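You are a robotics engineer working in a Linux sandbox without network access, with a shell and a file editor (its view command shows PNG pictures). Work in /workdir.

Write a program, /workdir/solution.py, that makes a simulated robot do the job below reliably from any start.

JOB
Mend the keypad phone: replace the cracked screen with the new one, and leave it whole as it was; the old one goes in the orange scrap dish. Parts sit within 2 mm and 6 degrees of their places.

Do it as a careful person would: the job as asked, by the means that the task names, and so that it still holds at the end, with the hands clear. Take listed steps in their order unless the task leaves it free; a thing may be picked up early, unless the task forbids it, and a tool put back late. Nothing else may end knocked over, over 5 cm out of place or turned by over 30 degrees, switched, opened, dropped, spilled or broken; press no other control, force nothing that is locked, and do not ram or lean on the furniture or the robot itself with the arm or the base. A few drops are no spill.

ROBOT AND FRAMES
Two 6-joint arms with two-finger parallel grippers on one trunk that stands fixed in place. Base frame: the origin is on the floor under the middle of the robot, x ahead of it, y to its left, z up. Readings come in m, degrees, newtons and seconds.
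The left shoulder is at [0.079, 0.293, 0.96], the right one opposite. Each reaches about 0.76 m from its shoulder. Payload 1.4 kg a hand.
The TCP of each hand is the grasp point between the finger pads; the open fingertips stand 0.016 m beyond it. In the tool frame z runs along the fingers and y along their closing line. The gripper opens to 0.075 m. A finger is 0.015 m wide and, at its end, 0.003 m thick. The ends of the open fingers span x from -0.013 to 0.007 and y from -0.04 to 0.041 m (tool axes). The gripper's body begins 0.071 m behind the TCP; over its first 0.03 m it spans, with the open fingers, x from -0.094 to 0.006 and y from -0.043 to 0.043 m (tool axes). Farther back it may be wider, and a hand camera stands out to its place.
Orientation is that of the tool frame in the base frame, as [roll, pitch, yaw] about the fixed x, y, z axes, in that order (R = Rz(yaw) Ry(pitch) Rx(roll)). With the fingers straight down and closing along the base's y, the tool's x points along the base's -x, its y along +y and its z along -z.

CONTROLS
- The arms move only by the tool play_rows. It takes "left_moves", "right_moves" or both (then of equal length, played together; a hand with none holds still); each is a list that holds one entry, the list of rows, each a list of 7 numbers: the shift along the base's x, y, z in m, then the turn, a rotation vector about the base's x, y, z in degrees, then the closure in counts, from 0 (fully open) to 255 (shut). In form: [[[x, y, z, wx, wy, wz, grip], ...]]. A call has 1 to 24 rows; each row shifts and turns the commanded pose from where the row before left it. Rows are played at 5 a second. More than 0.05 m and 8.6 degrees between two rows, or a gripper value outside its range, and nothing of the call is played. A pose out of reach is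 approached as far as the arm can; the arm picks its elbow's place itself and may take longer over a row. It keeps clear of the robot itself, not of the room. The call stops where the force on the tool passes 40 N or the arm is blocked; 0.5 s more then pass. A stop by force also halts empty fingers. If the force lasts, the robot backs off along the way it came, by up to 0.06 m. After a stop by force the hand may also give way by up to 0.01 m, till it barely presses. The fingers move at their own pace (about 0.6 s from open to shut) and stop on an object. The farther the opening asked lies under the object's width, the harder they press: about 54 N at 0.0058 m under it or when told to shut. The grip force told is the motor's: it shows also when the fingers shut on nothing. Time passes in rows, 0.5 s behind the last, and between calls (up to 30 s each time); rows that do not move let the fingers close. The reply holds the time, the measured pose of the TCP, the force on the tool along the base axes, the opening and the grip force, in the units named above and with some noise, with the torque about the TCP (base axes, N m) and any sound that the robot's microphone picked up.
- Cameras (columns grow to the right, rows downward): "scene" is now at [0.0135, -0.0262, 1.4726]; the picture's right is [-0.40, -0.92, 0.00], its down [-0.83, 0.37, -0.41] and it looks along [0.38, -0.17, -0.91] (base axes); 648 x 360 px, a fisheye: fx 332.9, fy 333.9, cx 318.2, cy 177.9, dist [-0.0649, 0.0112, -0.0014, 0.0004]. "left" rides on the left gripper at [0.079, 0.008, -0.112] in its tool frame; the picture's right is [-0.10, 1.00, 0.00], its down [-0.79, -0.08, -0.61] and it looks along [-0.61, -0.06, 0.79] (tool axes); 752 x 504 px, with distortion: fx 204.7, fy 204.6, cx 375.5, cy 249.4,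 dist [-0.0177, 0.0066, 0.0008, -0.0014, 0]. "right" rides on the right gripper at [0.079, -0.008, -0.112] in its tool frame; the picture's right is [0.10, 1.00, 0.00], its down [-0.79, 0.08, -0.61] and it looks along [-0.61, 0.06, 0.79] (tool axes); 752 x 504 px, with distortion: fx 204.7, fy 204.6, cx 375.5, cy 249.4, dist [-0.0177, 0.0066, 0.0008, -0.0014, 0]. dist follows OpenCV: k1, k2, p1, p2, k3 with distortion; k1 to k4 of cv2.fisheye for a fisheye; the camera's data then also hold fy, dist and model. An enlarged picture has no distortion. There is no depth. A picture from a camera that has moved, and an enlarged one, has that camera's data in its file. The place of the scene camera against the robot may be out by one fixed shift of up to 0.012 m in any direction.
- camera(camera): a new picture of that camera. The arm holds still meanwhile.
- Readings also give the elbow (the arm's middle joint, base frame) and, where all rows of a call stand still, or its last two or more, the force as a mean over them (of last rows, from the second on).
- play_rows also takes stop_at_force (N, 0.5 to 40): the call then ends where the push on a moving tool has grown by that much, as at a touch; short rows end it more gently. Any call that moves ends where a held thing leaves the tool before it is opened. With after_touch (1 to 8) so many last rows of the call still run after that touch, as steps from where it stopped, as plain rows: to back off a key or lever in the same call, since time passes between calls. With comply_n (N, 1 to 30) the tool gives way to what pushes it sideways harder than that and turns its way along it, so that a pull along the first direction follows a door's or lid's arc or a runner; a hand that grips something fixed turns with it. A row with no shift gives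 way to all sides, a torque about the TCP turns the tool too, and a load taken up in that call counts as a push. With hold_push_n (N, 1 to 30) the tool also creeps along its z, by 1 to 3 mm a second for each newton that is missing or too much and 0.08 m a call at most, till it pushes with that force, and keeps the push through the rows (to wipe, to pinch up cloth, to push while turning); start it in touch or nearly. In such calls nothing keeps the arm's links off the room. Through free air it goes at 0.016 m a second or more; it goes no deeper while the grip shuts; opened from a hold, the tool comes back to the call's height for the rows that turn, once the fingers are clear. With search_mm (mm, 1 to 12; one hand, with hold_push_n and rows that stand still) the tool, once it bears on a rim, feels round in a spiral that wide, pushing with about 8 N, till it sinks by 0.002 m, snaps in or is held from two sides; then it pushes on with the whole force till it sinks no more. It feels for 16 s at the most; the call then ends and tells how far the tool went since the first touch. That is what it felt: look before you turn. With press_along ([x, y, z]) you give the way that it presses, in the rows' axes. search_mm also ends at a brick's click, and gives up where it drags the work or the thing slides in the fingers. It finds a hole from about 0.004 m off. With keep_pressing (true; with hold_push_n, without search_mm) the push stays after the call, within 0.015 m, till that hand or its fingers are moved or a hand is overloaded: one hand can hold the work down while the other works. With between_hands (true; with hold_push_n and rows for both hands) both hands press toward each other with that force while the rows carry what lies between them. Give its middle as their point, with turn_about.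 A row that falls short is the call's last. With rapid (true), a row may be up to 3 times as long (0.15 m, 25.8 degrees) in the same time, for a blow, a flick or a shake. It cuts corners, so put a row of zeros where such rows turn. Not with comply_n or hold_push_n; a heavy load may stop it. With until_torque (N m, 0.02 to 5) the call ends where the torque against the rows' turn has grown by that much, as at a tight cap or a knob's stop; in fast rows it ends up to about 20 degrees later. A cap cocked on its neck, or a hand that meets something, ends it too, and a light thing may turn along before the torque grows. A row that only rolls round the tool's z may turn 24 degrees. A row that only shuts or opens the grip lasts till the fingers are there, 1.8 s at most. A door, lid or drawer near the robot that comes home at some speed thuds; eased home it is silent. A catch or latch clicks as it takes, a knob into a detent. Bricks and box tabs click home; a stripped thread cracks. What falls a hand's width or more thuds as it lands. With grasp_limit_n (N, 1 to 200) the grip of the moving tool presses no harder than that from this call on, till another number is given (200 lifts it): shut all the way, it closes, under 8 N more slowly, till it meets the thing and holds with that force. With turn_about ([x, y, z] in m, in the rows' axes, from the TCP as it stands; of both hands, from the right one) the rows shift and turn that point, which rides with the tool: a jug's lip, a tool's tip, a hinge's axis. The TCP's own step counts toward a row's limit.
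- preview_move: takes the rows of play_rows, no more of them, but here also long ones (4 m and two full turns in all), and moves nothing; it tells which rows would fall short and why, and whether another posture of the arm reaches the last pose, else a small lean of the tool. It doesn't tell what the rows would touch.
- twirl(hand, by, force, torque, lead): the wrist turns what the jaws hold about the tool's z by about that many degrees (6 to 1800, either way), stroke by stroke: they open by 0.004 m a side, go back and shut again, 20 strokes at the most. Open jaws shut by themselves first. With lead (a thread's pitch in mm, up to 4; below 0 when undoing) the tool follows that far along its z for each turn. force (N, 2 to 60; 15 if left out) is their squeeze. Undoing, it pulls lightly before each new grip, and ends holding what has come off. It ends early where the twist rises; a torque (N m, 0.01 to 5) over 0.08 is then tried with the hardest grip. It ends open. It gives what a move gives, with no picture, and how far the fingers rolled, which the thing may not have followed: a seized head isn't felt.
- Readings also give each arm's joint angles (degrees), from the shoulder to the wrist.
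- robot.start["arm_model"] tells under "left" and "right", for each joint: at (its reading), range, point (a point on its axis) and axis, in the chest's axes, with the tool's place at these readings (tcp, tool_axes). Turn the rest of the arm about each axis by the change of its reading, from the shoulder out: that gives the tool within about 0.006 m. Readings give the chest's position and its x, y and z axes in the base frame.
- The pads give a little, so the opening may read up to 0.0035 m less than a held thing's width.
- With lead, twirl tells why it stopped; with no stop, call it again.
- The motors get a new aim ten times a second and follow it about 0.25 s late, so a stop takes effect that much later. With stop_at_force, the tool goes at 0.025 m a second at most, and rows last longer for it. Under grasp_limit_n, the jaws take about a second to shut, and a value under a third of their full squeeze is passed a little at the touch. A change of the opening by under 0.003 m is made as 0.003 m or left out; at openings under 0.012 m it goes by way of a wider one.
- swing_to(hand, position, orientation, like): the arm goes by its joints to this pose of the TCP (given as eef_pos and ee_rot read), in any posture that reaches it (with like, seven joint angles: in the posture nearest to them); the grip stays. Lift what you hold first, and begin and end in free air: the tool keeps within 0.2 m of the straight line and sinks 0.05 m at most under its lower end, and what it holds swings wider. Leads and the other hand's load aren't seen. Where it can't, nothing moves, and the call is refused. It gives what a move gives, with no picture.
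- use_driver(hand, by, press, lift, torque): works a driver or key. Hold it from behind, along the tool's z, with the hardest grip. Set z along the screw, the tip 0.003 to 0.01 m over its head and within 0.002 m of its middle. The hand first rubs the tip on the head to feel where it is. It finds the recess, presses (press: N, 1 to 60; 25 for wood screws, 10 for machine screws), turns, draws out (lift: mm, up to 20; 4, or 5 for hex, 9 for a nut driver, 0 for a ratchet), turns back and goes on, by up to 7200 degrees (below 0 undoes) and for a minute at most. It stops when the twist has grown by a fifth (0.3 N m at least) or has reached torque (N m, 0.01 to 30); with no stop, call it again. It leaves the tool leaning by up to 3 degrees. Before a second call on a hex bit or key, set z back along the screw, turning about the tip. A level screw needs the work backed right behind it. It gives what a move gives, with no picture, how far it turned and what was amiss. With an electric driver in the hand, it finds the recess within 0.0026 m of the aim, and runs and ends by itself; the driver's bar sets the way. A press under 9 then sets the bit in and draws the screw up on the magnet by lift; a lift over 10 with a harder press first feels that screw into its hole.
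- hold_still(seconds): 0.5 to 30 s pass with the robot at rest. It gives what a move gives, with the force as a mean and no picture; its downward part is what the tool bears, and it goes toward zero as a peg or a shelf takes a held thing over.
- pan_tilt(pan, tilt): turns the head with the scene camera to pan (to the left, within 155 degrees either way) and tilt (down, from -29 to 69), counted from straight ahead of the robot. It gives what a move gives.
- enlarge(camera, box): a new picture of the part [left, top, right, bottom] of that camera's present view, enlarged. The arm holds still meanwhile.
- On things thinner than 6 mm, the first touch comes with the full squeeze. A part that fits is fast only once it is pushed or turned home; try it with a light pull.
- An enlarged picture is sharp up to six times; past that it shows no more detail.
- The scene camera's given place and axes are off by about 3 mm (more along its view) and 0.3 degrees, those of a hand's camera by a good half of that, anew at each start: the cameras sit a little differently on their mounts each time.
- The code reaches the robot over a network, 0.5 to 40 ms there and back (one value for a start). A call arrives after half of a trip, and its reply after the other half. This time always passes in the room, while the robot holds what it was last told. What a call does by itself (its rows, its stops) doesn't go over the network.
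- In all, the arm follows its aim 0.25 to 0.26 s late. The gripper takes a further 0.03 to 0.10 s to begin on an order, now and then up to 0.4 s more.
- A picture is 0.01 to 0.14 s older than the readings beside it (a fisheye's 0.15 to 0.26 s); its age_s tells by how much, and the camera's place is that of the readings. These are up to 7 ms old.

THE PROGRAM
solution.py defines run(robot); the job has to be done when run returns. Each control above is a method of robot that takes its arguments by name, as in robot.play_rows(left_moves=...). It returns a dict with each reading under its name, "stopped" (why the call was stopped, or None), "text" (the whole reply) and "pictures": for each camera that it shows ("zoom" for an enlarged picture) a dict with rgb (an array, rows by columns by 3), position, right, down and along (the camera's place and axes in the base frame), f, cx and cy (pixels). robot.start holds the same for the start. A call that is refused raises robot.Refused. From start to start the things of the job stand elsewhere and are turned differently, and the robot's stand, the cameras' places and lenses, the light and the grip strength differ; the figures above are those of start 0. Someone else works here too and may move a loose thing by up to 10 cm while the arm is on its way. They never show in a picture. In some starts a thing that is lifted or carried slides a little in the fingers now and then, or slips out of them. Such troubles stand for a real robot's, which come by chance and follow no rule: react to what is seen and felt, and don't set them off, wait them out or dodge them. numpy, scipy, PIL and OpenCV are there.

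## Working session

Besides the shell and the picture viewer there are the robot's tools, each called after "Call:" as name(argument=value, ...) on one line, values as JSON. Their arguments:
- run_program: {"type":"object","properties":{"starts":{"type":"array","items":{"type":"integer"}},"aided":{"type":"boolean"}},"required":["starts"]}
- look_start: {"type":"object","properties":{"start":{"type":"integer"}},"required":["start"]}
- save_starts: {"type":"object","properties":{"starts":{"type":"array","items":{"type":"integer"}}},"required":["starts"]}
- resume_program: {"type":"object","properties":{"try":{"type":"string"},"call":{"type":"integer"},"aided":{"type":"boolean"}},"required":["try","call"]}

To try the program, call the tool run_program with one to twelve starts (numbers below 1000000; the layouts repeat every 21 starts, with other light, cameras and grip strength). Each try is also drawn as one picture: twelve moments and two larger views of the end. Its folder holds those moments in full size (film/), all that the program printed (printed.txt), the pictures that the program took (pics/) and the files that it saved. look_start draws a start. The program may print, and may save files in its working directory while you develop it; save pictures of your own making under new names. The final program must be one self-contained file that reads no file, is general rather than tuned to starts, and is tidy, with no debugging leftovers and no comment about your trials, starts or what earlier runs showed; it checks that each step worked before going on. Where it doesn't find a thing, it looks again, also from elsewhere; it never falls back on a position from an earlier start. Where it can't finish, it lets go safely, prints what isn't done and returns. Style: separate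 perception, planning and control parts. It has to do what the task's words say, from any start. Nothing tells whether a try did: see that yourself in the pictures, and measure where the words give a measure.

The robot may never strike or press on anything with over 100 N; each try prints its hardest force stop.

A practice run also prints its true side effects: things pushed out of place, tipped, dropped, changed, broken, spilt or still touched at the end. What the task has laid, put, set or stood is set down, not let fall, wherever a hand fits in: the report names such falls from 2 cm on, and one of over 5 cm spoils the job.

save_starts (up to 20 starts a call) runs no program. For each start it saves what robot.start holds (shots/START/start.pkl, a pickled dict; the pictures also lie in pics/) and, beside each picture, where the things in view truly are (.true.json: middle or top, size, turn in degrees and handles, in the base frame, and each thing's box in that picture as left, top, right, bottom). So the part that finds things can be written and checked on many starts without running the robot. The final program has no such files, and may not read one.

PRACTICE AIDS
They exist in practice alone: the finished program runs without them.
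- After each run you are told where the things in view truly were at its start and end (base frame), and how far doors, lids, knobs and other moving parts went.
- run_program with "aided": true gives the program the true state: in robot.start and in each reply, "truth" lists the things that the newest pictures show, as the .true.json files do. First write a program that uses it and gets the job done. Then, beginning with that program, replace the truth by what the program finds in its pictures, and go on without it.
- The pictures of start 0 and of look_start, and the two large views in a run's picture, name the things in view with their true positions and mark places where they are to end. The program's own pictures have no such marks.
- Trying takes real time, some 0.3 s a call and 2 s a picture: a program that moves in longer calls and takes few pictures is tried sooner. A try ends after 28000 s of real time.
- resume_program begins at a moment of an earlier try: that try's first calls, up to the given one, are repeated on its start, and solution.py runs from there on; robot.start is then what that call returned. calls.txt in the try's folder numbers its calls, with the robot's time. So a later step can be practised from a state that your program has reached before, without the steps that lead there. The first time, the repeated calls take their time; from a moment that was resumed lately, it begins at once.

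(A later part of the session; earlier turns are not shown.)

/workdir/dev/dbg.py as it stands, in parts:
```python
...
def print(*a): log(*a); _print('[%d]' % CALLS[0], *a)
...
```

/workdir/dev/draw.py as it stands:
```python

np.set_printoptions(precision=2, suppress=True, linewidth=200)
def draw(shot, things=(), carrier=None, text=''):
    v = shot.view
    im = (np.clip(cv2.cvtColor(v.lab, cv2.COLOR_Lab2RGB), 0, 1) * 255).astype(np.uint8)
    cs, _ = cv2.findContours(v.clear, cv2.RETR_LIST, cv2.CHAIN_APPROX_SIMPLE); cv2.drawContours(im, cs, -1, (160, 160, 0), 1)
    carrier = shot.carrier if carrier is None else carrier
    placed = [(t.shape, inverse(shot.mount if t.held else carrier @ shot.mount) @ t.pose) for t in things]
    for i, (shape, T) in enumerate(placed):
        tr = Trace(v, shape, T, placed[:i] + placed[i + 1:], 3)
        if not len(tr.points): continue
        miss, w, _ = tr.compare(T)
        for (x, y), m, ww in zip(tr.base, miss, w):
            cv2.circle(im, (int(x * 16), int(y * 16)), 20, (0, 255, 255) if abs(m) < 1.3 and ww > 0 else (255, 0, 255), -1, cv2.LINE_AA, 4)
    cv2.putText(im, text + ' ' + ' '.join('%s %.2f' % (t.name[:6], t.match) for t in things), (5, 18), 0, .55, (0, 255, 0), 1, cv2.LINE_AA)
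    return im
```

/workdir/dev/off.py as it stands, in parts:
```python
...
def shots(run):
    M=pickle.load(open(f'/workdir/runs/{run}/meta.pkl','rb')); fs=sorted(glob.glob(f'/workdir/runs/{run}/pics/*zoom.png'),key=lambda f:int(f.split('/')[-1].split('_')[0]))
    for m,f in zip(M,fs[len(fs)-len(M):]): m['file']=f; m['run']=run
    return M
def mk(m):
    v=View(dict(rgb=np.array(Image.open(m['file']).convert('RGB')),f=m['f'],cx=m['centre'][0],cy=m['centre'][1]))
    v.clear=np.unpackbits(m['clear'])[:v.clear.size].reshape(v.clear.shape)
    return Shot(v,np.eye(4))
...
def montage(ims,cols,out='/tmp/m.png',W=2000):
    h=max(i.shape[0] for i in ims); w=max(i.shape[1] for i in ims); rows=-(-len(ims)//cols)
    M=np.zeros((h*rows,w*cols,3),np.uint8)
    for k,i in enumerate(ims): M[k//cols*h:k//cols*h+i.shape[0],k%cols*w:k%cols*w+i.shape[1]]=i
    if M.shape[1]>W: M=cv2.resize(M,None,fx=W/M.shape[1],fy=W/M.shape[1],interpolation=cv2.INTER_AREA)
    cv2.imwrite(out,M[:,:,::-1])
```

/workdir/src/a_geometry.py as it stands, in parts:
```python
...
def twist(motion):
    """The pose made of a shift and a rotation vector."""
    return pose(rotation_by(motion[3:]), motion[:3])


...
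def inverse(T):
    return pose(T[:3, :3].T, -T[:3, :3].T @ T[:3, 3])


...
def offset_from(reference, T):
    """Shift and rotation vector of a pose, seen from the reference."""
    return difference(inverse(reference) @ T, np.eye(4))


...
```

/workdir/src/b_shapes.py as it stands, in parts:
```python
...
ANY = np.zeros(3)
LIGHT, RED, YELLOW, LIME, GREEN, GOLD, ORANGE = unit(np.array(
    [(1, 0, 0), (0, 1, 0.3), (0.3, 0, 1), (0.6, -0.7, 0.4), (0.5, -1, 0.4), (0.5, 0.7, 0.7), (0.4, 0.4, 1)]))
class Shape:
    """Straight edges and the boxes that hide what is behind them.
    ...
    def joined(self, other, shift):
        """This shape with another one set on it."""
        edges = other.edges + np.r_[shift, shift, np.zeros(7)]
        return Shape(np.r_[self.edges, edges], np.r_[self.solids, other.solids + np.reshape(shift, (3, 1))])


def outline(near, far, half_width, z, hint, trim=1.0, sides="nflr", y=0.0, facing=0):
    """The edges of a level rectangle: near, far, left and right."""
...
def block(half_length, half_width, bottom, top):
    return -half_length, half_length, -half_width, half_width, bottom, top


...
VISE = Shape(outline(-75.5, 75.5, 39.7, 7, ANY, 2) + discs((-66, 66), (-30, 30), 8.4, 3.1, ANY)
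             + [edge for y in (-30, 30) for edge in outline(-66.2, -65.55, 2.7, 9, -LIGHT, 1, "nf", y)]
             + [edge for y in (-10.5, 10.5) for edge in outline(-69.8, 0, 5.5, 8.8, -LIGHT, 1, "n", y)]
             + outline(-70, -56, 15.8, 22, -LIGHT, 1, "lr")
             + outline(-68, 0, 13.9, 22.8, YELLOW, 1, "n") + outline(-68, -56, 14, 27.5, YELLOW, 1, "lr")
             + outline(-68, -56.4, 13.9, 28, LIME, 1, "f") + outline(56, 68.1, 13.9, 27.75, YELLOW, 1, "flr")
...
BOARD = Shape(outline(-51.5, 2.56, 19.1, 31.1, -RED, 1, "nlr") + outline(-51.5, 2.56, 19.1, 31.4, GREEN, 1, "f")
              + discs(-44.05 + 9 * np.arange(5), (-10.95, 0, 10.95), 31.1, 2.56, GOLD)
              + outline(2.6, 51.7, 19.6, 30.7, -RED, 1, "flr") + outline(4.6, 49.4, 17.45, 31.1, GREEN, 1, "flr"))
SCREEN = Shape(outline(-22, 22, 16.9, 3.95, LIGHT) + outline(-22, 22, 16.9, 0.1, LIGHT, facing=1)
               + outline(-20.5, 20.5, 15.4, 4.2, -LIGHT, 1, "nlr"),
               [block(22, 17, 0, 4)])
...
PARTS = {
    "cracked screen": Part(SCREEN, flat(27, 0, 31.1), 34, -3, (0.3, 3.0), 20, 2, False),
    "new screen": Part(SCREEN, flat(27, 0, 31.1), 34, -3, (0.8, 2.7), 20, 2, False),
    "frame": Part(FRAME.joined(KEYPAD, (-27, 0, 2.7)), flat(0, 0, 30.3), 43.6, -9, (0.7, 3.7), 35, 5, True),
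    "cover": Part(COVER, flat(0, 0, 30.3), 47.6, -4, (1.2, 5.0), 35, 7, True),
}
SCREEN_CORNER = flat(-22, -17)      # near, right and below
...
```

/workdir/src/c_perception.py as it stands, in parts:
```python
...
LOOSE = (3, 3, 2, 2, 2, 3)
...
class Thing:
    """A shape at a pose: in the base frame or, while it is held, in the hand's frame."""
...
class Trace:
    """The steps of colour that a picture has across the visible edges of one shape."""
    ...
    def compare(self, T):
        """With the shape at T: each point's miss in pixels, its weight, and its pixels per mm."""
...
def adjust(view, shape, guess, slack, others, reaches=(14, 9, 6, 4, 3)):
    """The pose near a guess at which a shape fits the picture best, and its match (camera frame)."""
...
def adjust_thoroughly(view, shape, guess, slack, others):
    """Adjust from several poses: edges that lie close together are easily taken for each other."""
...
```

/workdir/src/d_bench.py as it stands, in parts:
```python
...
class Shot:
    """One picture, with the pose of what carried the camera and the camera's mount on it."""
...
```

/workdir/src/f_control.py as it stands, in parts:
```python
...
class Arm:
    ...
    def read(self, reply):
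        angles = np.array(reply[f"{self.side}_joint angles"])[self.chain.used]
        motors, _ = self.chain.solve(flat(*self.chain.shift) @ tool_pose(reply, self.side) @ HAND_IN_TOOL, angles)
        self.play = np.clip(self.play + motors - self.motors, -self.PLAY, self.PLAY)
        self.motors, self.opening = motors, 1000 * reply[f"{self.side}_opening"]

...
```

View /tmp/m.png

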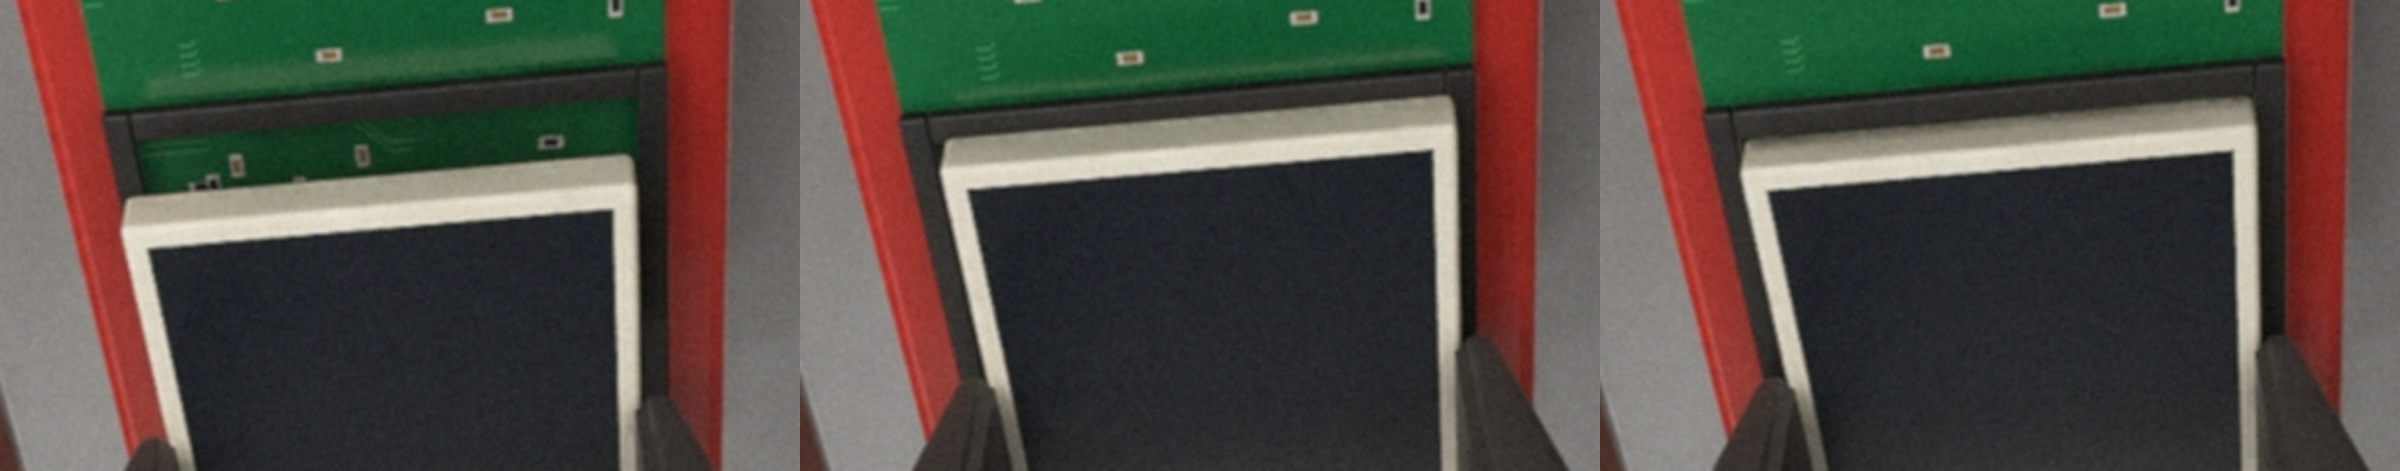

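```bash
cd /workdir && python - <<'EOF'
def sub(f, a, b, n=1):
    s = open(f).read(); assert a in s, (f, a); open(f, 'w').write(s.replace(a, b, n))
sub('src/b_shapes.py', 'outline(4.6, 49.4, 17.45, 31.1, GREEN, 1, "flr"))', 'outline(4.6, 49.4, 17.45, 31.1, GREEN, 1, "flr"),\n              [(2.5, 4.6, -19.6, 19.6, 31.1, 32.2)])')
EOF
cat > /tmp/t4.py <<'EOF'
exec(open('/workdir/dev/off.py').read())
PH=VISE.joined(BOARD,(0,0,0)); seat=PARTS['new screen'].seat
for run,a,b in (('040_start2',104,123),('039_start4',101,117),('039_start4',127,162),('038_start4',104,165)):
    print(run); L=None
    for m in shots(run):
        if a<=m['call']<=b and 'new screen' in m['fits']:
            T0,m0,held=m['fits']['new screen']; v=mk(m).view
            if 'phone' not in m['fits']:
                if held: L=m['mount']@T0
                continue
            P=m['fits']['phone'][0]
            if L is None: L=m['mount']@T0
            g=inverse(m['mount'])@L if held else P@seat
            T,ma=adjust_thoroughly(v,SCREEN,g,LOOSE,[(PH,P)])
            if held: L=m['mount']@T
            extra=''
            if not held: extra='tight %.2f'%adjust(v,SCREEN,g,(.5,.5,.1,.1,.1,.5),[(PH,P)])[1]
            print(m['call'],held,'old %.2f'%m0,offset_from(m['mount']@T0,np.eye(4))[[0,2,4]],'new %.2f'%ma,offset_from(m['mount']@T,np.eye(4))[[0,2,4]],'corner',offset_from(P@seat@SCREEN_CORNER,T@SCREEN_CORNER),extra)
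EOF
python /tmp/t4.py
```

```text
040_start2
109 True old 0.79 [ -3.11   1.86 -19.13] new 0.79 [ -3.11   1.86 -19.13] corner [-0.39  0.83  7.9   0.26 -0.78 -0.13] 
111 True old 0.87 [ -2.81   1.58 -19.85] new 0.87 [ -2.81   1.58 -19.85] corner [ 1.19  1.61  5.37  2.86 -4.66  0.51] 
115 True old 0.68 [ -3.27   0.07 -16.65] new 0.71 [ -3.16   0.04 -16.88] corner [ 0.37 -0.23 -0.28  2.94 -8.2   0.  ] 
117 True old 0.74 [ -2.97   0.24 -17.33] new 0.72 [ -2.99   0.21 -17.21] corner [-0.42 -0.31  1.04  1.22 -2.83  0.27] 
122 False old 0.90 [ -4.02  23.34 -19.85] new 0.95 [ -3.93  23.3  -19.83] corner [-0.34 -0.21  0.43 -0.37  0.08 -0.14] tight 0.95
039_start4
104 True old 0.79 [ -2.32   1.89 -23.64] new 0.79 [ -2.32   1.89 -23.64] corner [-0.43 -0.26  8.28  0.2  -0.03  0.19] 
106 True old 0.72 [ -2.63   1.91 -23.9 ] new 0.72 [ -2.63   1.91 -23.9 ] corner [ 1.34  1.73  4.76  3.22 -4.95  0.21] 
110 True old 0.68 [ -2.11   1.54 -26.39] new 0.70 [ -2.27   1.64 -26.34] corner [-0.62 -0.23  0.24  2.94 -2.85  0.15] 
112 True old 0.62 [ -1.89   1.38 -26.41] new 0.71 [ -2.05   1.47 -26.34] corner [-0.75 -0.26  0.32  0.94 -2.75  0.15] 
117 False old 0.82 [ -2.92  24.93 -23.96] new 0.85 [ -3.22  25.13 -28.62] corner [-0.64  0.1   0.5  -0.27  0.19  0.03] tight 0.85
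039_start4
131 True old 0.76 [ -2.18   2.12 -23.72] new 0.76 [ -2.18   2.12 -23.72] corner [-0.05 -0.96  9.33 -0.2  -0.76 -0.31] 
133 True old 0.75 [ -3.06   2.64 -23.66] new 0.75 [ -3.06   2.64 -23.66] corner [ 2.33  1.29  3.24  2.93 -5.37  0.23] 
137 True old 0.70 [ -3.17   1.   -21.48] new 0.70 [ -2.72   2.34 -26.58] corner [ 0.6  -0.23  0.31  2.94 -2.4  -0.08] 
139 True old 0.67 [ -3.21   0.95 -20.06] new 0.67 [ -2.53   2.15 -25.27] corner [-0.86 -0.25  1.01  1.    0.32 -0.12] 
141 True old 0.70 [ -3.31   0.98 -18.44] new 0.66 [ -2.6    2.21 -23.9 ] corner [-0.83 -0.2   0.95  0.64  0.51 -0.25] 
143 True old 0.71 [ -3.25   0.95 -17.52] new 0.65 [ -2.65   2.21 -22.93] corner [-0.82 -0.23  0.96  1.05  0.68 -0.21] 
147 True old 0.69 [ -3.39   0.87 -16.44] new 0.68 [ -2.96   2.64 -23.22] corner [-1.95 -2.94  4.84  2.35  0.85 -0.9 ] 
150 True old 0.71 [ -2.99   0.52 -16.72] new 0.70 [ -2.59   2.42 -23.52] corner [0.7  1.93 5.47 2.68 1.73 0.19] 
154 True old 0.74 [ -3.03   1.15 -16.19] new 0.74 [ -2.7    2.36 -21.04] corner [ 0.77 -0.21  0.49  2.39 -1.06 -0.08] 
156 True old 0.69 [ -3.22   1.16 -15.3 ] new 0.68 [ -2.83   2.19 -19.66] corner [-0.62 -0.28  0.88  1.11  0.34  0.08] 
161 False old 0.87 [ -3.87  24.69 -18.96] new 0.94 [ -3.65  24.72 -18.75] corner [-0.6  -0.15  0.12 -0.03  0.09 -0.06] tight 0.94
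038_start4
107 True old 0.73 [ -4.29   1.66 -23.56] new 0.73 [ -4.29   1.66 -23.56] corner [-0.1   0.66  6.19  0.11  0.   -0.14] 
109 True old 0.67 [ -4.58   1.58 -23.5 ] new 0.67 [ -4.58   1.58 -23.5 ] corner [ 0.68  1.71  5.34  3.06 -5.34  0.43] 
113 True old 0.67 [ -4.44   1.46 -23.57] new 0.67 [ -4.44   1.46 -23.57] corner [ 1.28  1.51  4.27  2.99 -5.55  0.16] 
115 True old 0.68 [ -4.59   1.59 -23.59] new 0.69 [ -4.48   1.53 -23.57] corner [ 1.03  1.63 -0.09  3.33 -5.21  0.14] 
117 True old 0.67 [ -4.59   1.58 -23.61] new 0.68 [ -4.46   1.51 -23.6 ] corner [ 1.06  1.61 -0.07  3.29 -5.17  0.21] 
119 True old 0.65 [ -4.08   1.21 -23.78] new 0.67 [ -4.19   1.29 -23.74] corner [-0.34 -0.23  0.27  3.21 -4.93  0.06] 
121 True old 0.66 [ -4.3    1.39 -23.75] new 0.66 [ -4.23   1.34 -23.78] corner [-0.63 -0.69  1.44  0.58 -0.17 -0.17] 
123 True old 0.65 [ -4.24   1.35 -23.82] new 0.65 [ -4.24   1.35 -23.82] corner [-1.07 -0.51  1.53  0.62  0.02  0.1 ] 
126 True old 0.70 [ -4.51   1.53 -23.54] new 0.70 [ -4.51   1.53 -23.54] corner [ 0.02 -0.19  3.7   2.87 -5.09 -0.18] 
131 True old 0.69 [ -4.19   1.28 -23.74] new 0.67 [ -4.19   1.27 -23.75] corner [ 1.39  2.04  4.94  3.15 -5.27  0.43] 
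134 True old 0.67 [ -4.24   1.31 -23.72] new 0.67 [ -4.23   1.31 -23.72] corner [ 1.57  2.11  4.85  3.2  -5.37  0.22] 
136 True old 0.63 [ -4.21   1.3  -23.75] new 0.63 [ -4.22   1.31 -23.74] corner [ 2.18  2.13  4.57  3.22 -5.53  0.29] 
138 True old 0.68 [ -4.62   1.56 -23.76] new 0.68 [ -4.62   1.57 -23.76] corner [ 2.74  2.12 -0.09  3.16 -5.32  0.25] 
140 True old 0.68 [ -4.63   1.61 -23.81] new 0.68 [ -4.55   1.55 -23.84] corner [ 2.71  2.12  0.01  3.04 -5.    0.21] 
142 True old 0.67 [ -4.41   1.42 -23.9 ] new 0.70 [ -4.31   1.38 -23.86] corner [ 1.57 -0.22  0.11  3.32 -5.35 -0.12] 
144 True old 0.64 [ -3.98   1.17 -24.  ] new 0.64 [ -4.07   1.25 -23.98] corner [ 0.82 -0.56  1.35  0.89 -0.52  0.19] 
146 True old 0.65 [ -4.02   1.22 -23.88] new 0.65 [ -4.03   1.22 -23.88] corner [ 0.65 -0.52  1.42  0.95 -0.53  0.09] 
149 True old 0.72 [ -4.39   1.45 -23.52] new 0.69 [ -4.33   1.37 -23.6 ] corner [-0.73 -0.73  4.85  3.11 -5.5   0.1 ] 
152 True old 0.69 [ -4.28   1.33 -23.62] new 0.69 [ -4.28   1.34 -23.62] corner [ 0.13  0.35  4.07  3.1  -5.68  0.28] 
154 True old 0.72 [ -4.47   1.54 -23.5 ] new 0.71 [ -4.51   1.57 -23.5 ] corner [ 1.4   0.76  5.48  3.25 -6.16  0.41] 
156 True old 0.71 [ -4.41   1.39 -23.57] new 0.71 [ -4.35   1.36 -23.57] corner [ 1.13  0.95  0.11  3.12 -6.05  0.41] 
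158 True old 0.68 [ -4.27   1.32 -23.68] new 0.68 [ -4.19   1.27 -23.69] corner [ 1.08  0.91  0.22  3.28 -5.32  0.35] 
160 True old 0.69 [ -4.17   1.24 -23.82] new 0.70 [ -4.1    1.19 -23.82] corner [ 0.49 -0.25  0.3   3.36 -5.15  0.16] 
162 True old 0.64 [ -4.2    1.32 -23.9 ] new 0.66 [ -4.19   1.35 -23.89] corner [ 0.27 -0.59  1.32  0.71 -0.44 -0.33] 
164 True old 0.61 [ -4.15   1.28 -23.93] new 0.61 [ -4.21   1.32 -23.92] corner [-0.49 -0.6   1.32  0.78 -0.45 -0.13] 
```

```bash
cd /workdir && cat > /tmp/t5.py <<'EOF'
exec(open('/workdir/dev/off.py').read())
PH=VISE.joined(BOARD,(0,0,0)); seat=PARTS['new screen'].seat
M={m['call']:m for m in shots('040_start2')}
ims=[]
for c in (111,115,117):
    m=M[c]; v=mk(m).view; P=m['fits']['phone'][0]
    ims.append(np.array(Image.open(m['file']).convert('RGB')))
for c in (111,115,117):
    m=M[c]; v=mk(m).view; P=m['fits']['phone'][0]
    L=M[111]['mount']@M[111]['fits']['new screen'][0]
    for dp in (-4,-2,0,1,2,3,4,6):
        T,ma=adjust(v,SCREEN,inverse(m['mount'])@twist((0,0,0,0,dp,0))@L,LOOSE,[(PH,P)],(6,4,3))
        print(c,dp,'%.2f'%ma,offset_from(m['mount']@T,np.eye(4))[[0,2,4]],offset_from(P@seat@SCREEN_CORNER,T@SCREEN_CORNER))
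    ims.append(np.array(Image.open('/workdir/runs/040_start2/v%03d.jpg'%c)))
montage([cv2.resize(x[170:450,230:560],None,fx=2,fy=2,interpolation=cv2.INTER_CUBIC) for x in ims],3)
EOF
python /tmp/t5.py
```

```text
111 -4 0.81 [ -3.22   0.76 -16.23] [ 1.63  1.65  5.09  2.7  -8.28  0.18]
111 -2 0.86 [ -2.85   1.61 -19.82] [ 1.23  1.61  5.34  2.83 -4.69  0.49]
111 0 0.86 [ -2.82   1.59 -19.85] [ 1.19  1.61  5.37  2.84 -4.66  0.48]
111 1 0.86 [ -2.81   1.59 -19.86] [ 1.19  1.61  5.37  2.87 -4.65  0.51]
111 2 0.86 [ -2.8    1.58 -19.88] [ 1.17  1.61  5.38  2.86 -4.64  0.49]
111 3 0.86 [ -2.8    1.57 -19.89] [ 1.16  1.61  5.39  2.84 -4.62  0.46]
111 4 0.86 [ -2.78   1.56 -19.9 ] [ 1.14  1.62  5.41  2.85 -4.61  0.46]
111 6 0.14 [ -4.23   2.45 -25.47] [2.52 1.51 6.36 2.77 0.95 1.1 ]
115 -4 0.42 [ -0.35   0.16 -16.16] [-2.17 -0.38 -0.74  1.89 -8.94  0.67]
115 -2 0.69 [ -3.16   0.07 -16.93] [ 0.48 -0.25 -0.38  3.27 -8.16  0.35]
115 0 0.66 [ -2.43   1.34 -22.26] [-0.46 -0.24  0.02  3.38 -2.82  0.15]
115 1 0.68 [ -2.37   1.53 -22.94] [-0.65 -0.23  0.19  2.91 -2.14 -0.2 ]
115 2 0.68 [ -2.36   1.53 -22.94] [-0.65 -0.23  0.19  2.93 -2.13 -0.17]
115 3 0.68 [ -2.37   1.53 -22.95] [-0.65 -0.23  0.2   2.9  -2.13 -0.2 ]
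115 4 0.68 [ -2.36   1.52 -22.96] [-0.66 -0.23  0.21  2.9  -2.12 -0.19]
115 6 0.70 [ -2.39   1.54 -22.94] [-0.14 -0.35 -0.13  4.02 -2.17  1.44]
117 -4 0.44 [ -1.16   0.18 -16.32] [-2.13 -0.4   0.9   0.44 -3.72  0.62]
117 -2 0.72 [ -2.63   1.38 -21.44] [-0.95 -0.3   1.38  0.89  1.4  -0.05]
117 0 0.72 [ -2.6    1.36 -21.46] [-0.98 -0.3   1.41  0.9   1.43 -0.04]
117 1 0.72 [ -2.58   1.34 -21.48] [-1.   -0.3   1.43  0.91  1.44 -0.03]
117 2 0.74 [ -2.56   1.33 -21.49] [-1.02 -0.3   1.45  0.92  1.45 -0.03]
117 3 0.74 [ -2.54   1.32 -21.5 ] [-1.03 -0.3   1.46  0.92  1.46 -0.02]
117 4 0.74 [ -2.53   1.31 -21.51] [-1.04 -0.3   1.47  0.93  1.48 -0.02]
117 6 0.69 [ -2.38   1.5  -22.41] [-1.27 -0.28  1.63  0.83  2.38 -0.21]
```

View /tmp/m.png

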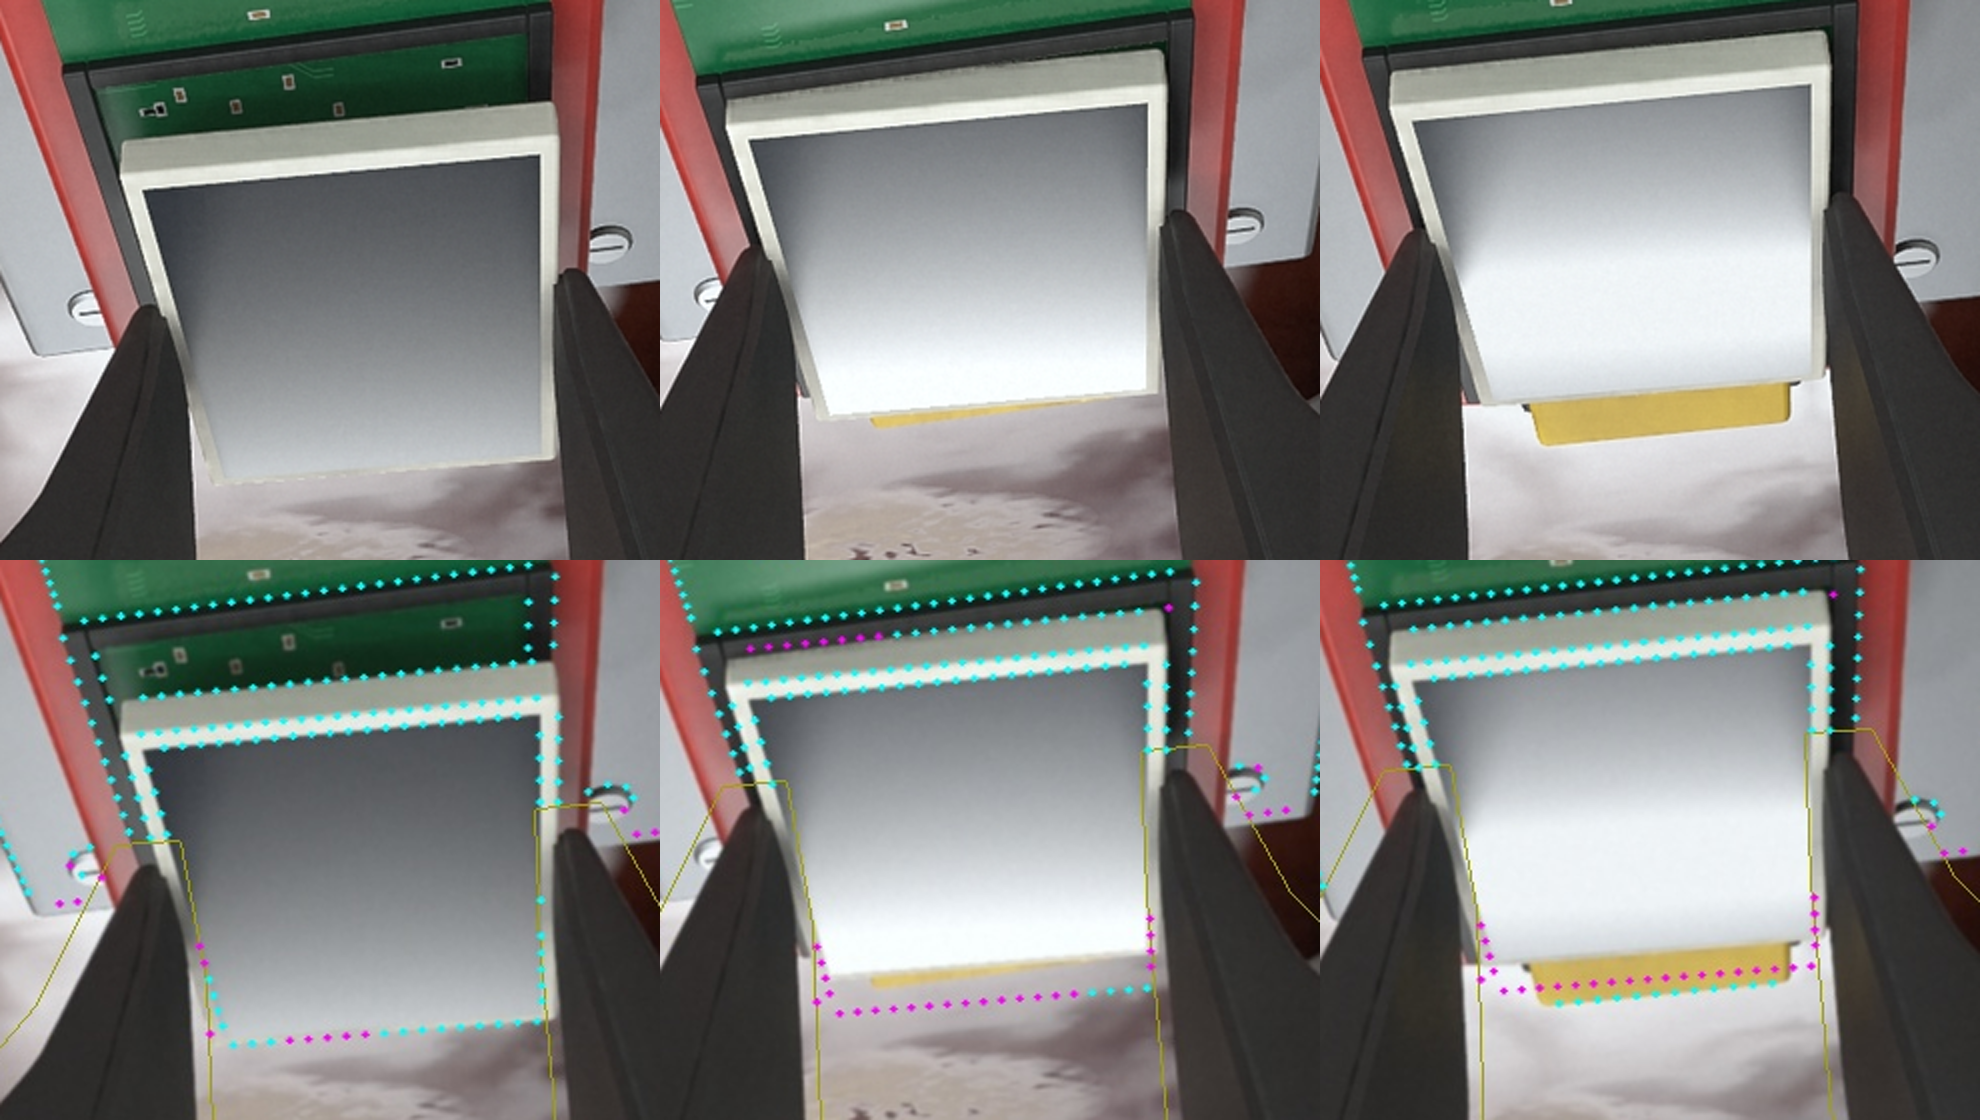

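```bash
cd /workdir && cat > /tmp/t6.py <<'EOF'
exec(open('/workdir/dev/off.py').read())
PH=VISE.joined(BOARD,(0,0,0)); seat=PARTS['new screen'].seat
M={m['call']:m for m in shots('040_start2')}
ims=[]
for c,dp in ((115,2),(115,-2),(117,2)):
    m=M[c]; v=mk(m).view; P=m['fits']['phone'][0]
    L=M[111]['mount']@M[111]['fits']['new screen'][0]
    T,ma=adjust(v,SCREEN,inverse(m['mount'])@twist((0,0,0,0,dp,0))@L,LOOSE,[(PH,P)],(6,4,3))
    ims.append(draw(Shot(v,np.eye(4)),[Thing('s',SCREEN,T,match=ma)]))
    tr=Trace(v,SCREEN,T,[(PH,P)],3); miss,w,_=tr.compare(T)
    for key in np.unique(np.c_[np.where(tr.crosswise,tr.points[:,0],0),np.where(tr.crosswise,0,tr.points[:,1]),tr.points[:,2]].round(2),axis=0):
        sel=np.all(np.c_[np.where(tr.crosswise,tr.points[:,0],0),np.where(tr.crosswise,0,tr.points[:,1]),tr.points[:,2]].round(2)==key,axis=1)
        print(c,dp,key,sel.sum(),miss[sel].round(1)[::2],w[sel].round(1)[::2])
montage([cv2.resize(x[170:450,230:560],None,fx=2,fy=2,interpolation=cv2.INTER_CUBIC) for x in ims],3)
EOF
python /tmp/t6.py
```

```text
115 2 [-22.    0.    0.1] 17 [4.1 3.3 2.3 1.5 1.6 1.4 1.  0.9 0.7] [0.  0.  0.1 0.1 0.1 0.2 0.3 0.3 0.5]
115 2 [-22.     0.     3.95] 23 [-0.5 -0.4 -0.5 -0.6 -0.4 -0.4 -0.8 -0.6 -0.6 -0.9 -0.8 -0.9] [0.6 0.7 0.6 0.5 0.7 0.6 0.4 0.5 0.5 0.3 0.3 0.3]
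115 2 [-20.5   0.    4.2] 20 [0.5 0.4 0.3 0.4 0.2 0.1 0.2 0.1 0.  0.1] [0.6 0.7 0.8 0.7 0.9 1.  0.9 1.  1.  1. ]
115 2 [  0.   -16.9    3.95] 4 [ 0.1 -0.1] [1. 1.]
115 2 [  0.  -15.4   4.2] 9 [-0.  -0.2  0.   0.   0. ] [1.  0.9 0.  0.  0. ]
115 2 [ 0.  15.4  4.2] 11 [-0.1 -0.3  0.   0.   0.   0. ] [1.  0.8 0.  0.  0.  0. ]
115 2 [ 0.   16.9   3.95] 5 [ 0.3 -0.1  0.3] [0.8 1.  0.8]
115 2 [22.    0.    3.95] 17 [-0.  -0.1 -0.1 -0.   0.   0.1  0.1  0.3 -2.4] [1.  1.  1.  1.  1.  1.  1.  0.8 0.1]
115 -2 [-22.    0.    0.1] 10 [-0.1 -0.  -0.1 -0.3 -0.3] [1.  1.  1.  0.8 0.7]
115 -2 [-22.     0.     3.95] 23 [-0.3 -0.1 -0.1 -0.2  0.   0.1 -0.3 -0.   0.  -0.2 -0.1 -0. ] [0.8 1.  1.  0.9 1.  1.  0.8 1.  1.  0.9 1.  1. ]
115 -2 [-20.5   0.    4.2] 20 [0.2 0.1 0.1 0.2 0.1 0.1 0.2 0.2 0.1 0.3] [0.9 1.  0.9 0.9 1.  1.  0.9 0.9 1.  0.8]
115 -2 [  0.   -16.9    3.95] 5 [-0.3  0.   0. ] [0.8 1.  0. ]
115 -2 [  0.  -15.4   4.2] 9 [-0.2  0.1  0.   0.   0. ] [0.9 1.  0.  0.  0. ]
115 -2 [ 0.  15.4  4.2] 7 [-0.4  0.1  0.   0. ] [0.7 1.  0.  0. ]
115 -2 [ 0.   16.9   3.95] 5 [-0.2  0.1  0.9] [0.9 1.  0.3]
115 -2 [22.    0.    3.95] 18 [ 0.   0.   0.  -4.1  0.   0.   0.  -1.1  0.2] [0.  0.  0.  0.  0.  0.  0.  0.2 0.4]
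117 2 [-22.    0.    0.1] 22 [0.9 0.9 0.7 0.6 0.8 0.7 0.6 0.7 0.8 0.8 0.7] [0.3 0.3 0.4 0.5 0.4 0.4 0.5 0.5 0.4 0.4 0.4]
117 2 [-22.     0.     3.95] 23 [-0.7 -0.8 -0.9 -0.7 -0.7 -0.7 -0.6 -0.7 -0.8 -0.8 -0.7 -1. ] [0.4 0.4 0.3 0.4 0.5 0.4 0.5 0.4 0.4 0.4 0.4 0.3]
117 2 [-20.5   0.    4.2] 20 [ 0.1  0.1  0.  -0.   0.1  0.   0.  -0.1  0.1  0. ] [1. 1. 1. 1. 1. 1. 1. 1. 1. 1.]
117 2 [  0.   -16.9    3.95] 4 [ 0.  -0.1] [1. 1.]
117 2 [  0.  -15.4   4.2] 9 [-0.2 -0.2  0.   0.   0. ] [0.9 0.9 0.  0.  0. ]
117 2 [ 0.  15.4  4.2] 11 [-0.  -0.3  0.   0.   0.   0. ] [1.  0.8 0.  0.  0.  0. ]
117 2 [ 0.   16.9   3.95] 4 [ 0.2 -0.1] [0.9 1. ]
117 2 [22.    0.    3.95] 17 [ 3.1  0.4  0.1  0.2 -0.3  0.2  0.1 -0.1  0.9] [0.  0.4 0.7 0.7 0.6 0.9 1.  0.7 0.1]
```

View /tmp/m.png

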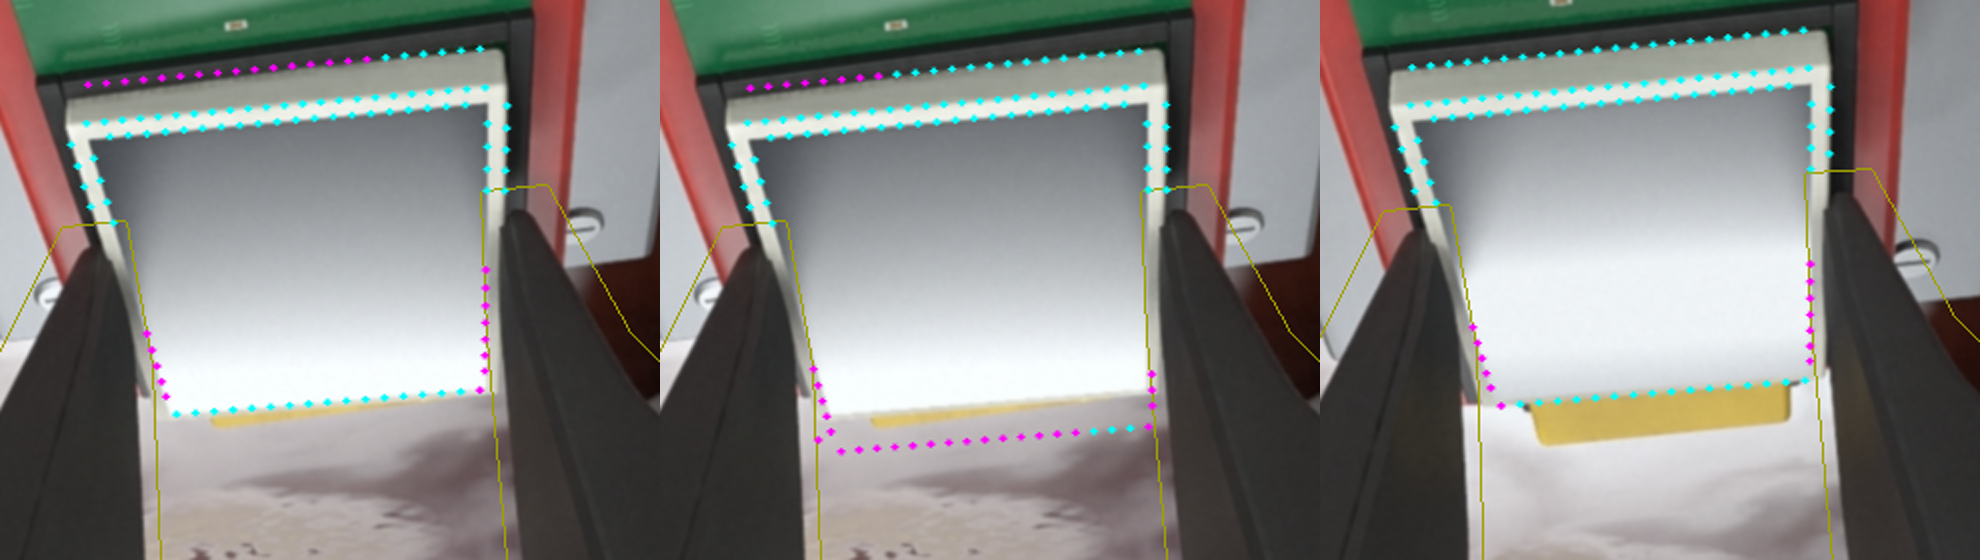

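```bash
cd /workdir && cat > /tmp/t7.py <<'EOF'
exec(open('/workdir/dev/off.py').read())
PH=Shape(VISE.edges,np.r_[VISE.solids,np.array([(2.5,4.6,-19.6,19.6,31.1,33.0)]).reshape(-1,3,2)]); seat=PARTS['new screen'].seat
B=[block(22,17,0,4)]
foot=outline(-22, 22, 16.9, 0.1, LIGHT, facing=1); top=outline(-22,22,16.9,3.95,LIGHT); far=outline(-22,22,16.9,3.95,LIGHT,1,'f')
V={'now':SCREEN,
 'far2':Shape(top+far+foot+outline(-20.5,20.5,15.4,4.2,-LIGHT,1,'nlr'),B),
 'anyside':Shape(top+foot+outline(-20.5,0,15.4,4.2,-LIGHT,1,'nlr')+outline(0,20.5,15.4,4.2,ANY,1,'lr'),B),
 'both':Shape(top+far+foot+outline(-20.5,0,15.4,4.2,-LIGHT,1,'nlr')+outline(0,20.5,15.4,4.2,ANY,1,'lr'),B),
}
cases=[('040_start2',111,(-2.8,1.58,-19.85)),('040_start2',109,(-2.8,1.58,-19.85)),('040_start2',115,(-2.4,1.5,-22.9)),('040_start2',117,(-2.5,1.4,-21.5)),
('039_start4',106,(-2.6,1.9,-23.9)),('039_start4',110,(-2.3,1.6,-26.4)),('039_start4',133,(-3,2.6,-23.7)),('039_start4',137,(-2.7,2.3,-26.6)),('039_start4',141,(-2.6,2.2,-23.9)),('039_start4',147,(-2.9,2.6,-23.2)),('039_start4',150,(-2.6,2.4,-23.5)),
('037_start4',115,(-4.5,.7,-23.8)),('037_start4',118,(-4.5,.7,-23.8)),('037_start4',186,(-4.5,.7,-23.8)),('037_start4',127,(-4.5,.7,-23.8)),('037_start2',109,(-3.6,-.7,-17.6)),('037_start2',111,(-3.6,-.7,-17.6)),('037_start2',126,(-3.6,-.7,-17.6)),('037_start3',113,(-3.8,1.1,-14)),('037_start1',127,(-2.5,1.85,-8))]
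S={r:{m['call']:m for m in shots(r)} for r in set(c[0] for c in cases)}
for r,c,(x,z,p) in cases:
    m=S[r][c]; v=mk(m).view; P=m['fits']['phone'][0]; L=inverse(twist((x,0,z,0,p,0))); line='%s %d '%(r[:3]+r[-1],c)
    for k,sh in V.items():
        o=[]
        for dp in (0,-3.5,3.5):
            T,ma=adjust_thoroughly(v,sh,inverse(m['mount'])@twist((0,0,0,0,dp,0))@L,LOOSE,[(PH,P)])
            o.append('%4.1f/%.2f'%(offset_from(m['mount']@T,np.eye(4))[4]-p,ma))
        line+=' | '+' '.join(o)
    print(line)
EOF
python /tmp/t7.py
```

```text
0402 111  |  0.0/0.87  2.5/0.83 -0.0/0.87 | -0.0/0.85 -0.0/0.85 -0.0/0.85 |  0.0/0.89 -0.0/0.90 -0.0/0.89 | -0.0/0.88  0.0/0.88 -0.1/0.88
0402 109  |  0.5/0.79  3.1/0.82 -1.1/0.79 |  0.5/0.79  3.1/0.82 -1.1/0.79 |  0.9/0.89  3.1/0.91 -1.1/0.89 |  0.9/0.89  3.1/0.91 -1.1/0.89
0402 115  | -0.0/0.74 -0.0/0.74 -0.0/0.74 | -0.0/0.74 -0.0/0.75 -0.0/0.75 | -0.1/0.92 -0.1/0.92 -0.1/0.92 | -0.1/0.94 -0.1/0.94 -0.1/0.93
0402 117  | -0.0/0.72  0.1/0.72  0.0/0.72 | -0.0/0.73  0.0/0.73 -0.0/0.73 | -0.0/0.93  0.0/0.93 -0.0/0.93 | -0.0/0.92 -0.0/0.92 -0.0/0.92
0394 106  | -0.0/0.72  3.5/0.69 -0.0/0.72 | -0.0/0.73 -0.0/0.73 -0.0/0.73 | -0.0/0.91  0.0/0.91 -0.0/0.91 | -0.0/0.92  0.0/0.92 -0.0/0.92
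0394 110  |  0.0/0.74  0.0/0.74  0.0/0.74 |  0.0/0.74  0.1/0.73  0.0/0.75 |  0.0/0.93  0.1/0.93  0.0/0.93 |  0.0/0.94  0.1/0.94  0.0/0.94
0394 133  | -0.1/0.72 -0.0/0.72  0.0/0.74 | -0.1/0.72 -0.0/0.73 -0.1/0.72 | -0.1/0.92 -0.0/0.92 -0.1/0.92 | -0.1/0.93 -0.0/0.93 -0.1/0.93
0394 137  | -0.0/0.71  0.0/0.71 -0.0/0.73 | -0.0/0.71  0.0/0.71 -0.0/0.73 | -0.0/0.94  0.0/0.94 -0.0/0.94 | -0.0/0.95  0.0/0.95 -0.0/0.95
0394 141  | -0.1/0.77 -0.1/0.74 -0.1/0.77 | -0.1/0.73 -0.1/0.73 -0.1/0.73 |  0.0/0.90  0.0/0.91  0.0/0.90 | -0.0/0.90  0.0/0.90 -0.0/0.90
0394 147  | -0.0/0.68  4.1/0.65 -0.0/0.68 | -0.1/0.68 -0.1/0.68 -0.1/0.68 | -0.1/0.85  3.1/0.83 -0.1/0.85 | -0.1/0.85 -0.1/0.85 -0.1/0.85
0394 150  | -0.0/0.69  4.0/0.68  0.1/0.72 |  0.1/0.72 -0.0/0.69  0.1/0.72 | -0.1/0.88  3.0/0.85 -0.1/0.89 | -0.1/0.89 -0.1/0.89 -0.1/0.89
0374 115  |  1.2/0.63  3.9/0.65  0.2/0.61 |  0.2/0.60  3.9/0.59  0.2/0.61 |  0.8/0.81  3.8/0.80  0.4/0.84 |  0.2/0.79  3.8/0.74  0.2/0.79
0374 118  |  0.1/0.77  0.3/0.78  0.2/0.78 |  0.2/0.77  0.3/0.77  0.1/0.77 |  0.2/0.77  0.2/0.77  0.2/0.77 |  0.2/0.76  0.1/0.76  0.1/0.76
0374 186  |  0.1/0.65  0.1/0.68  0.0/0.65 |  0.0/0.65  0.0/0.65  0.0/0.65 |  0.0/0.89  0.2/0.90  0.0/0.89 |  0.0/0.89  0.0/0.89  0.0/0.89
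0374 127  | -0.0/0.68 -0.1/0.67 -0.1/0.68 | -0.1/0.68 -0.1/0.68 -0.1/0.68 | -0.1/0.91 -0.1/0.91 -0.1/0.91 | -0.1/0.91 -0.0/0.91 -0.1/0.91
0372 109  |  1.6/0.81  2.9/0.80 -1.5/0.79 |  1.6/0.81  2.9/0.80 -1.6/0.79 |  0.5/0.91  3.1/0.91 -1.5/0.91 |  0.5/0.91  3.1/0.91 -1.6/0.91
0372 111  | -0.1/0.70  5.4/0.72 -1.2/0.71 | -0.1/0.72 -0.1/0.71 -1.2/0.70 | -0.1/0.93 -0.1/0.93 -0.2/0.93 | -0.2/0.93 -0.1/0.93 -0.2/0.92
0372 126  | -1.1/0.76  3.4/0.72 -1.1/0.75 | -1.1/0.75 -1.1/0.76 -1.1/0.76 | -1.1/0.90 -1.1/0.89 -1.1/0.89 | -1.1/0.91 -1.1/0.90 -1.1/0.90
0373 113  | -0.1/0.87 -0.1/0.87 -0.2/0.87 | -0.2/0.87 -0.1/0.87 -0.2/0.87 | -0.1/0.87 -0.1/0.87 -0.1/0.87 | -0.1/0.87 -0.1/0.88 -0.2/0.87
0371 127  |  0.0/0.96  0.0/0.96 -0.1/0.96 |  0.0/0.97  0.0/0.97 -0.0/0.97 |  0.0/0.96  0.1/0.96  0.1/0.96 |  0.0/0.97  0.1/0.97  0.1/0.97
```

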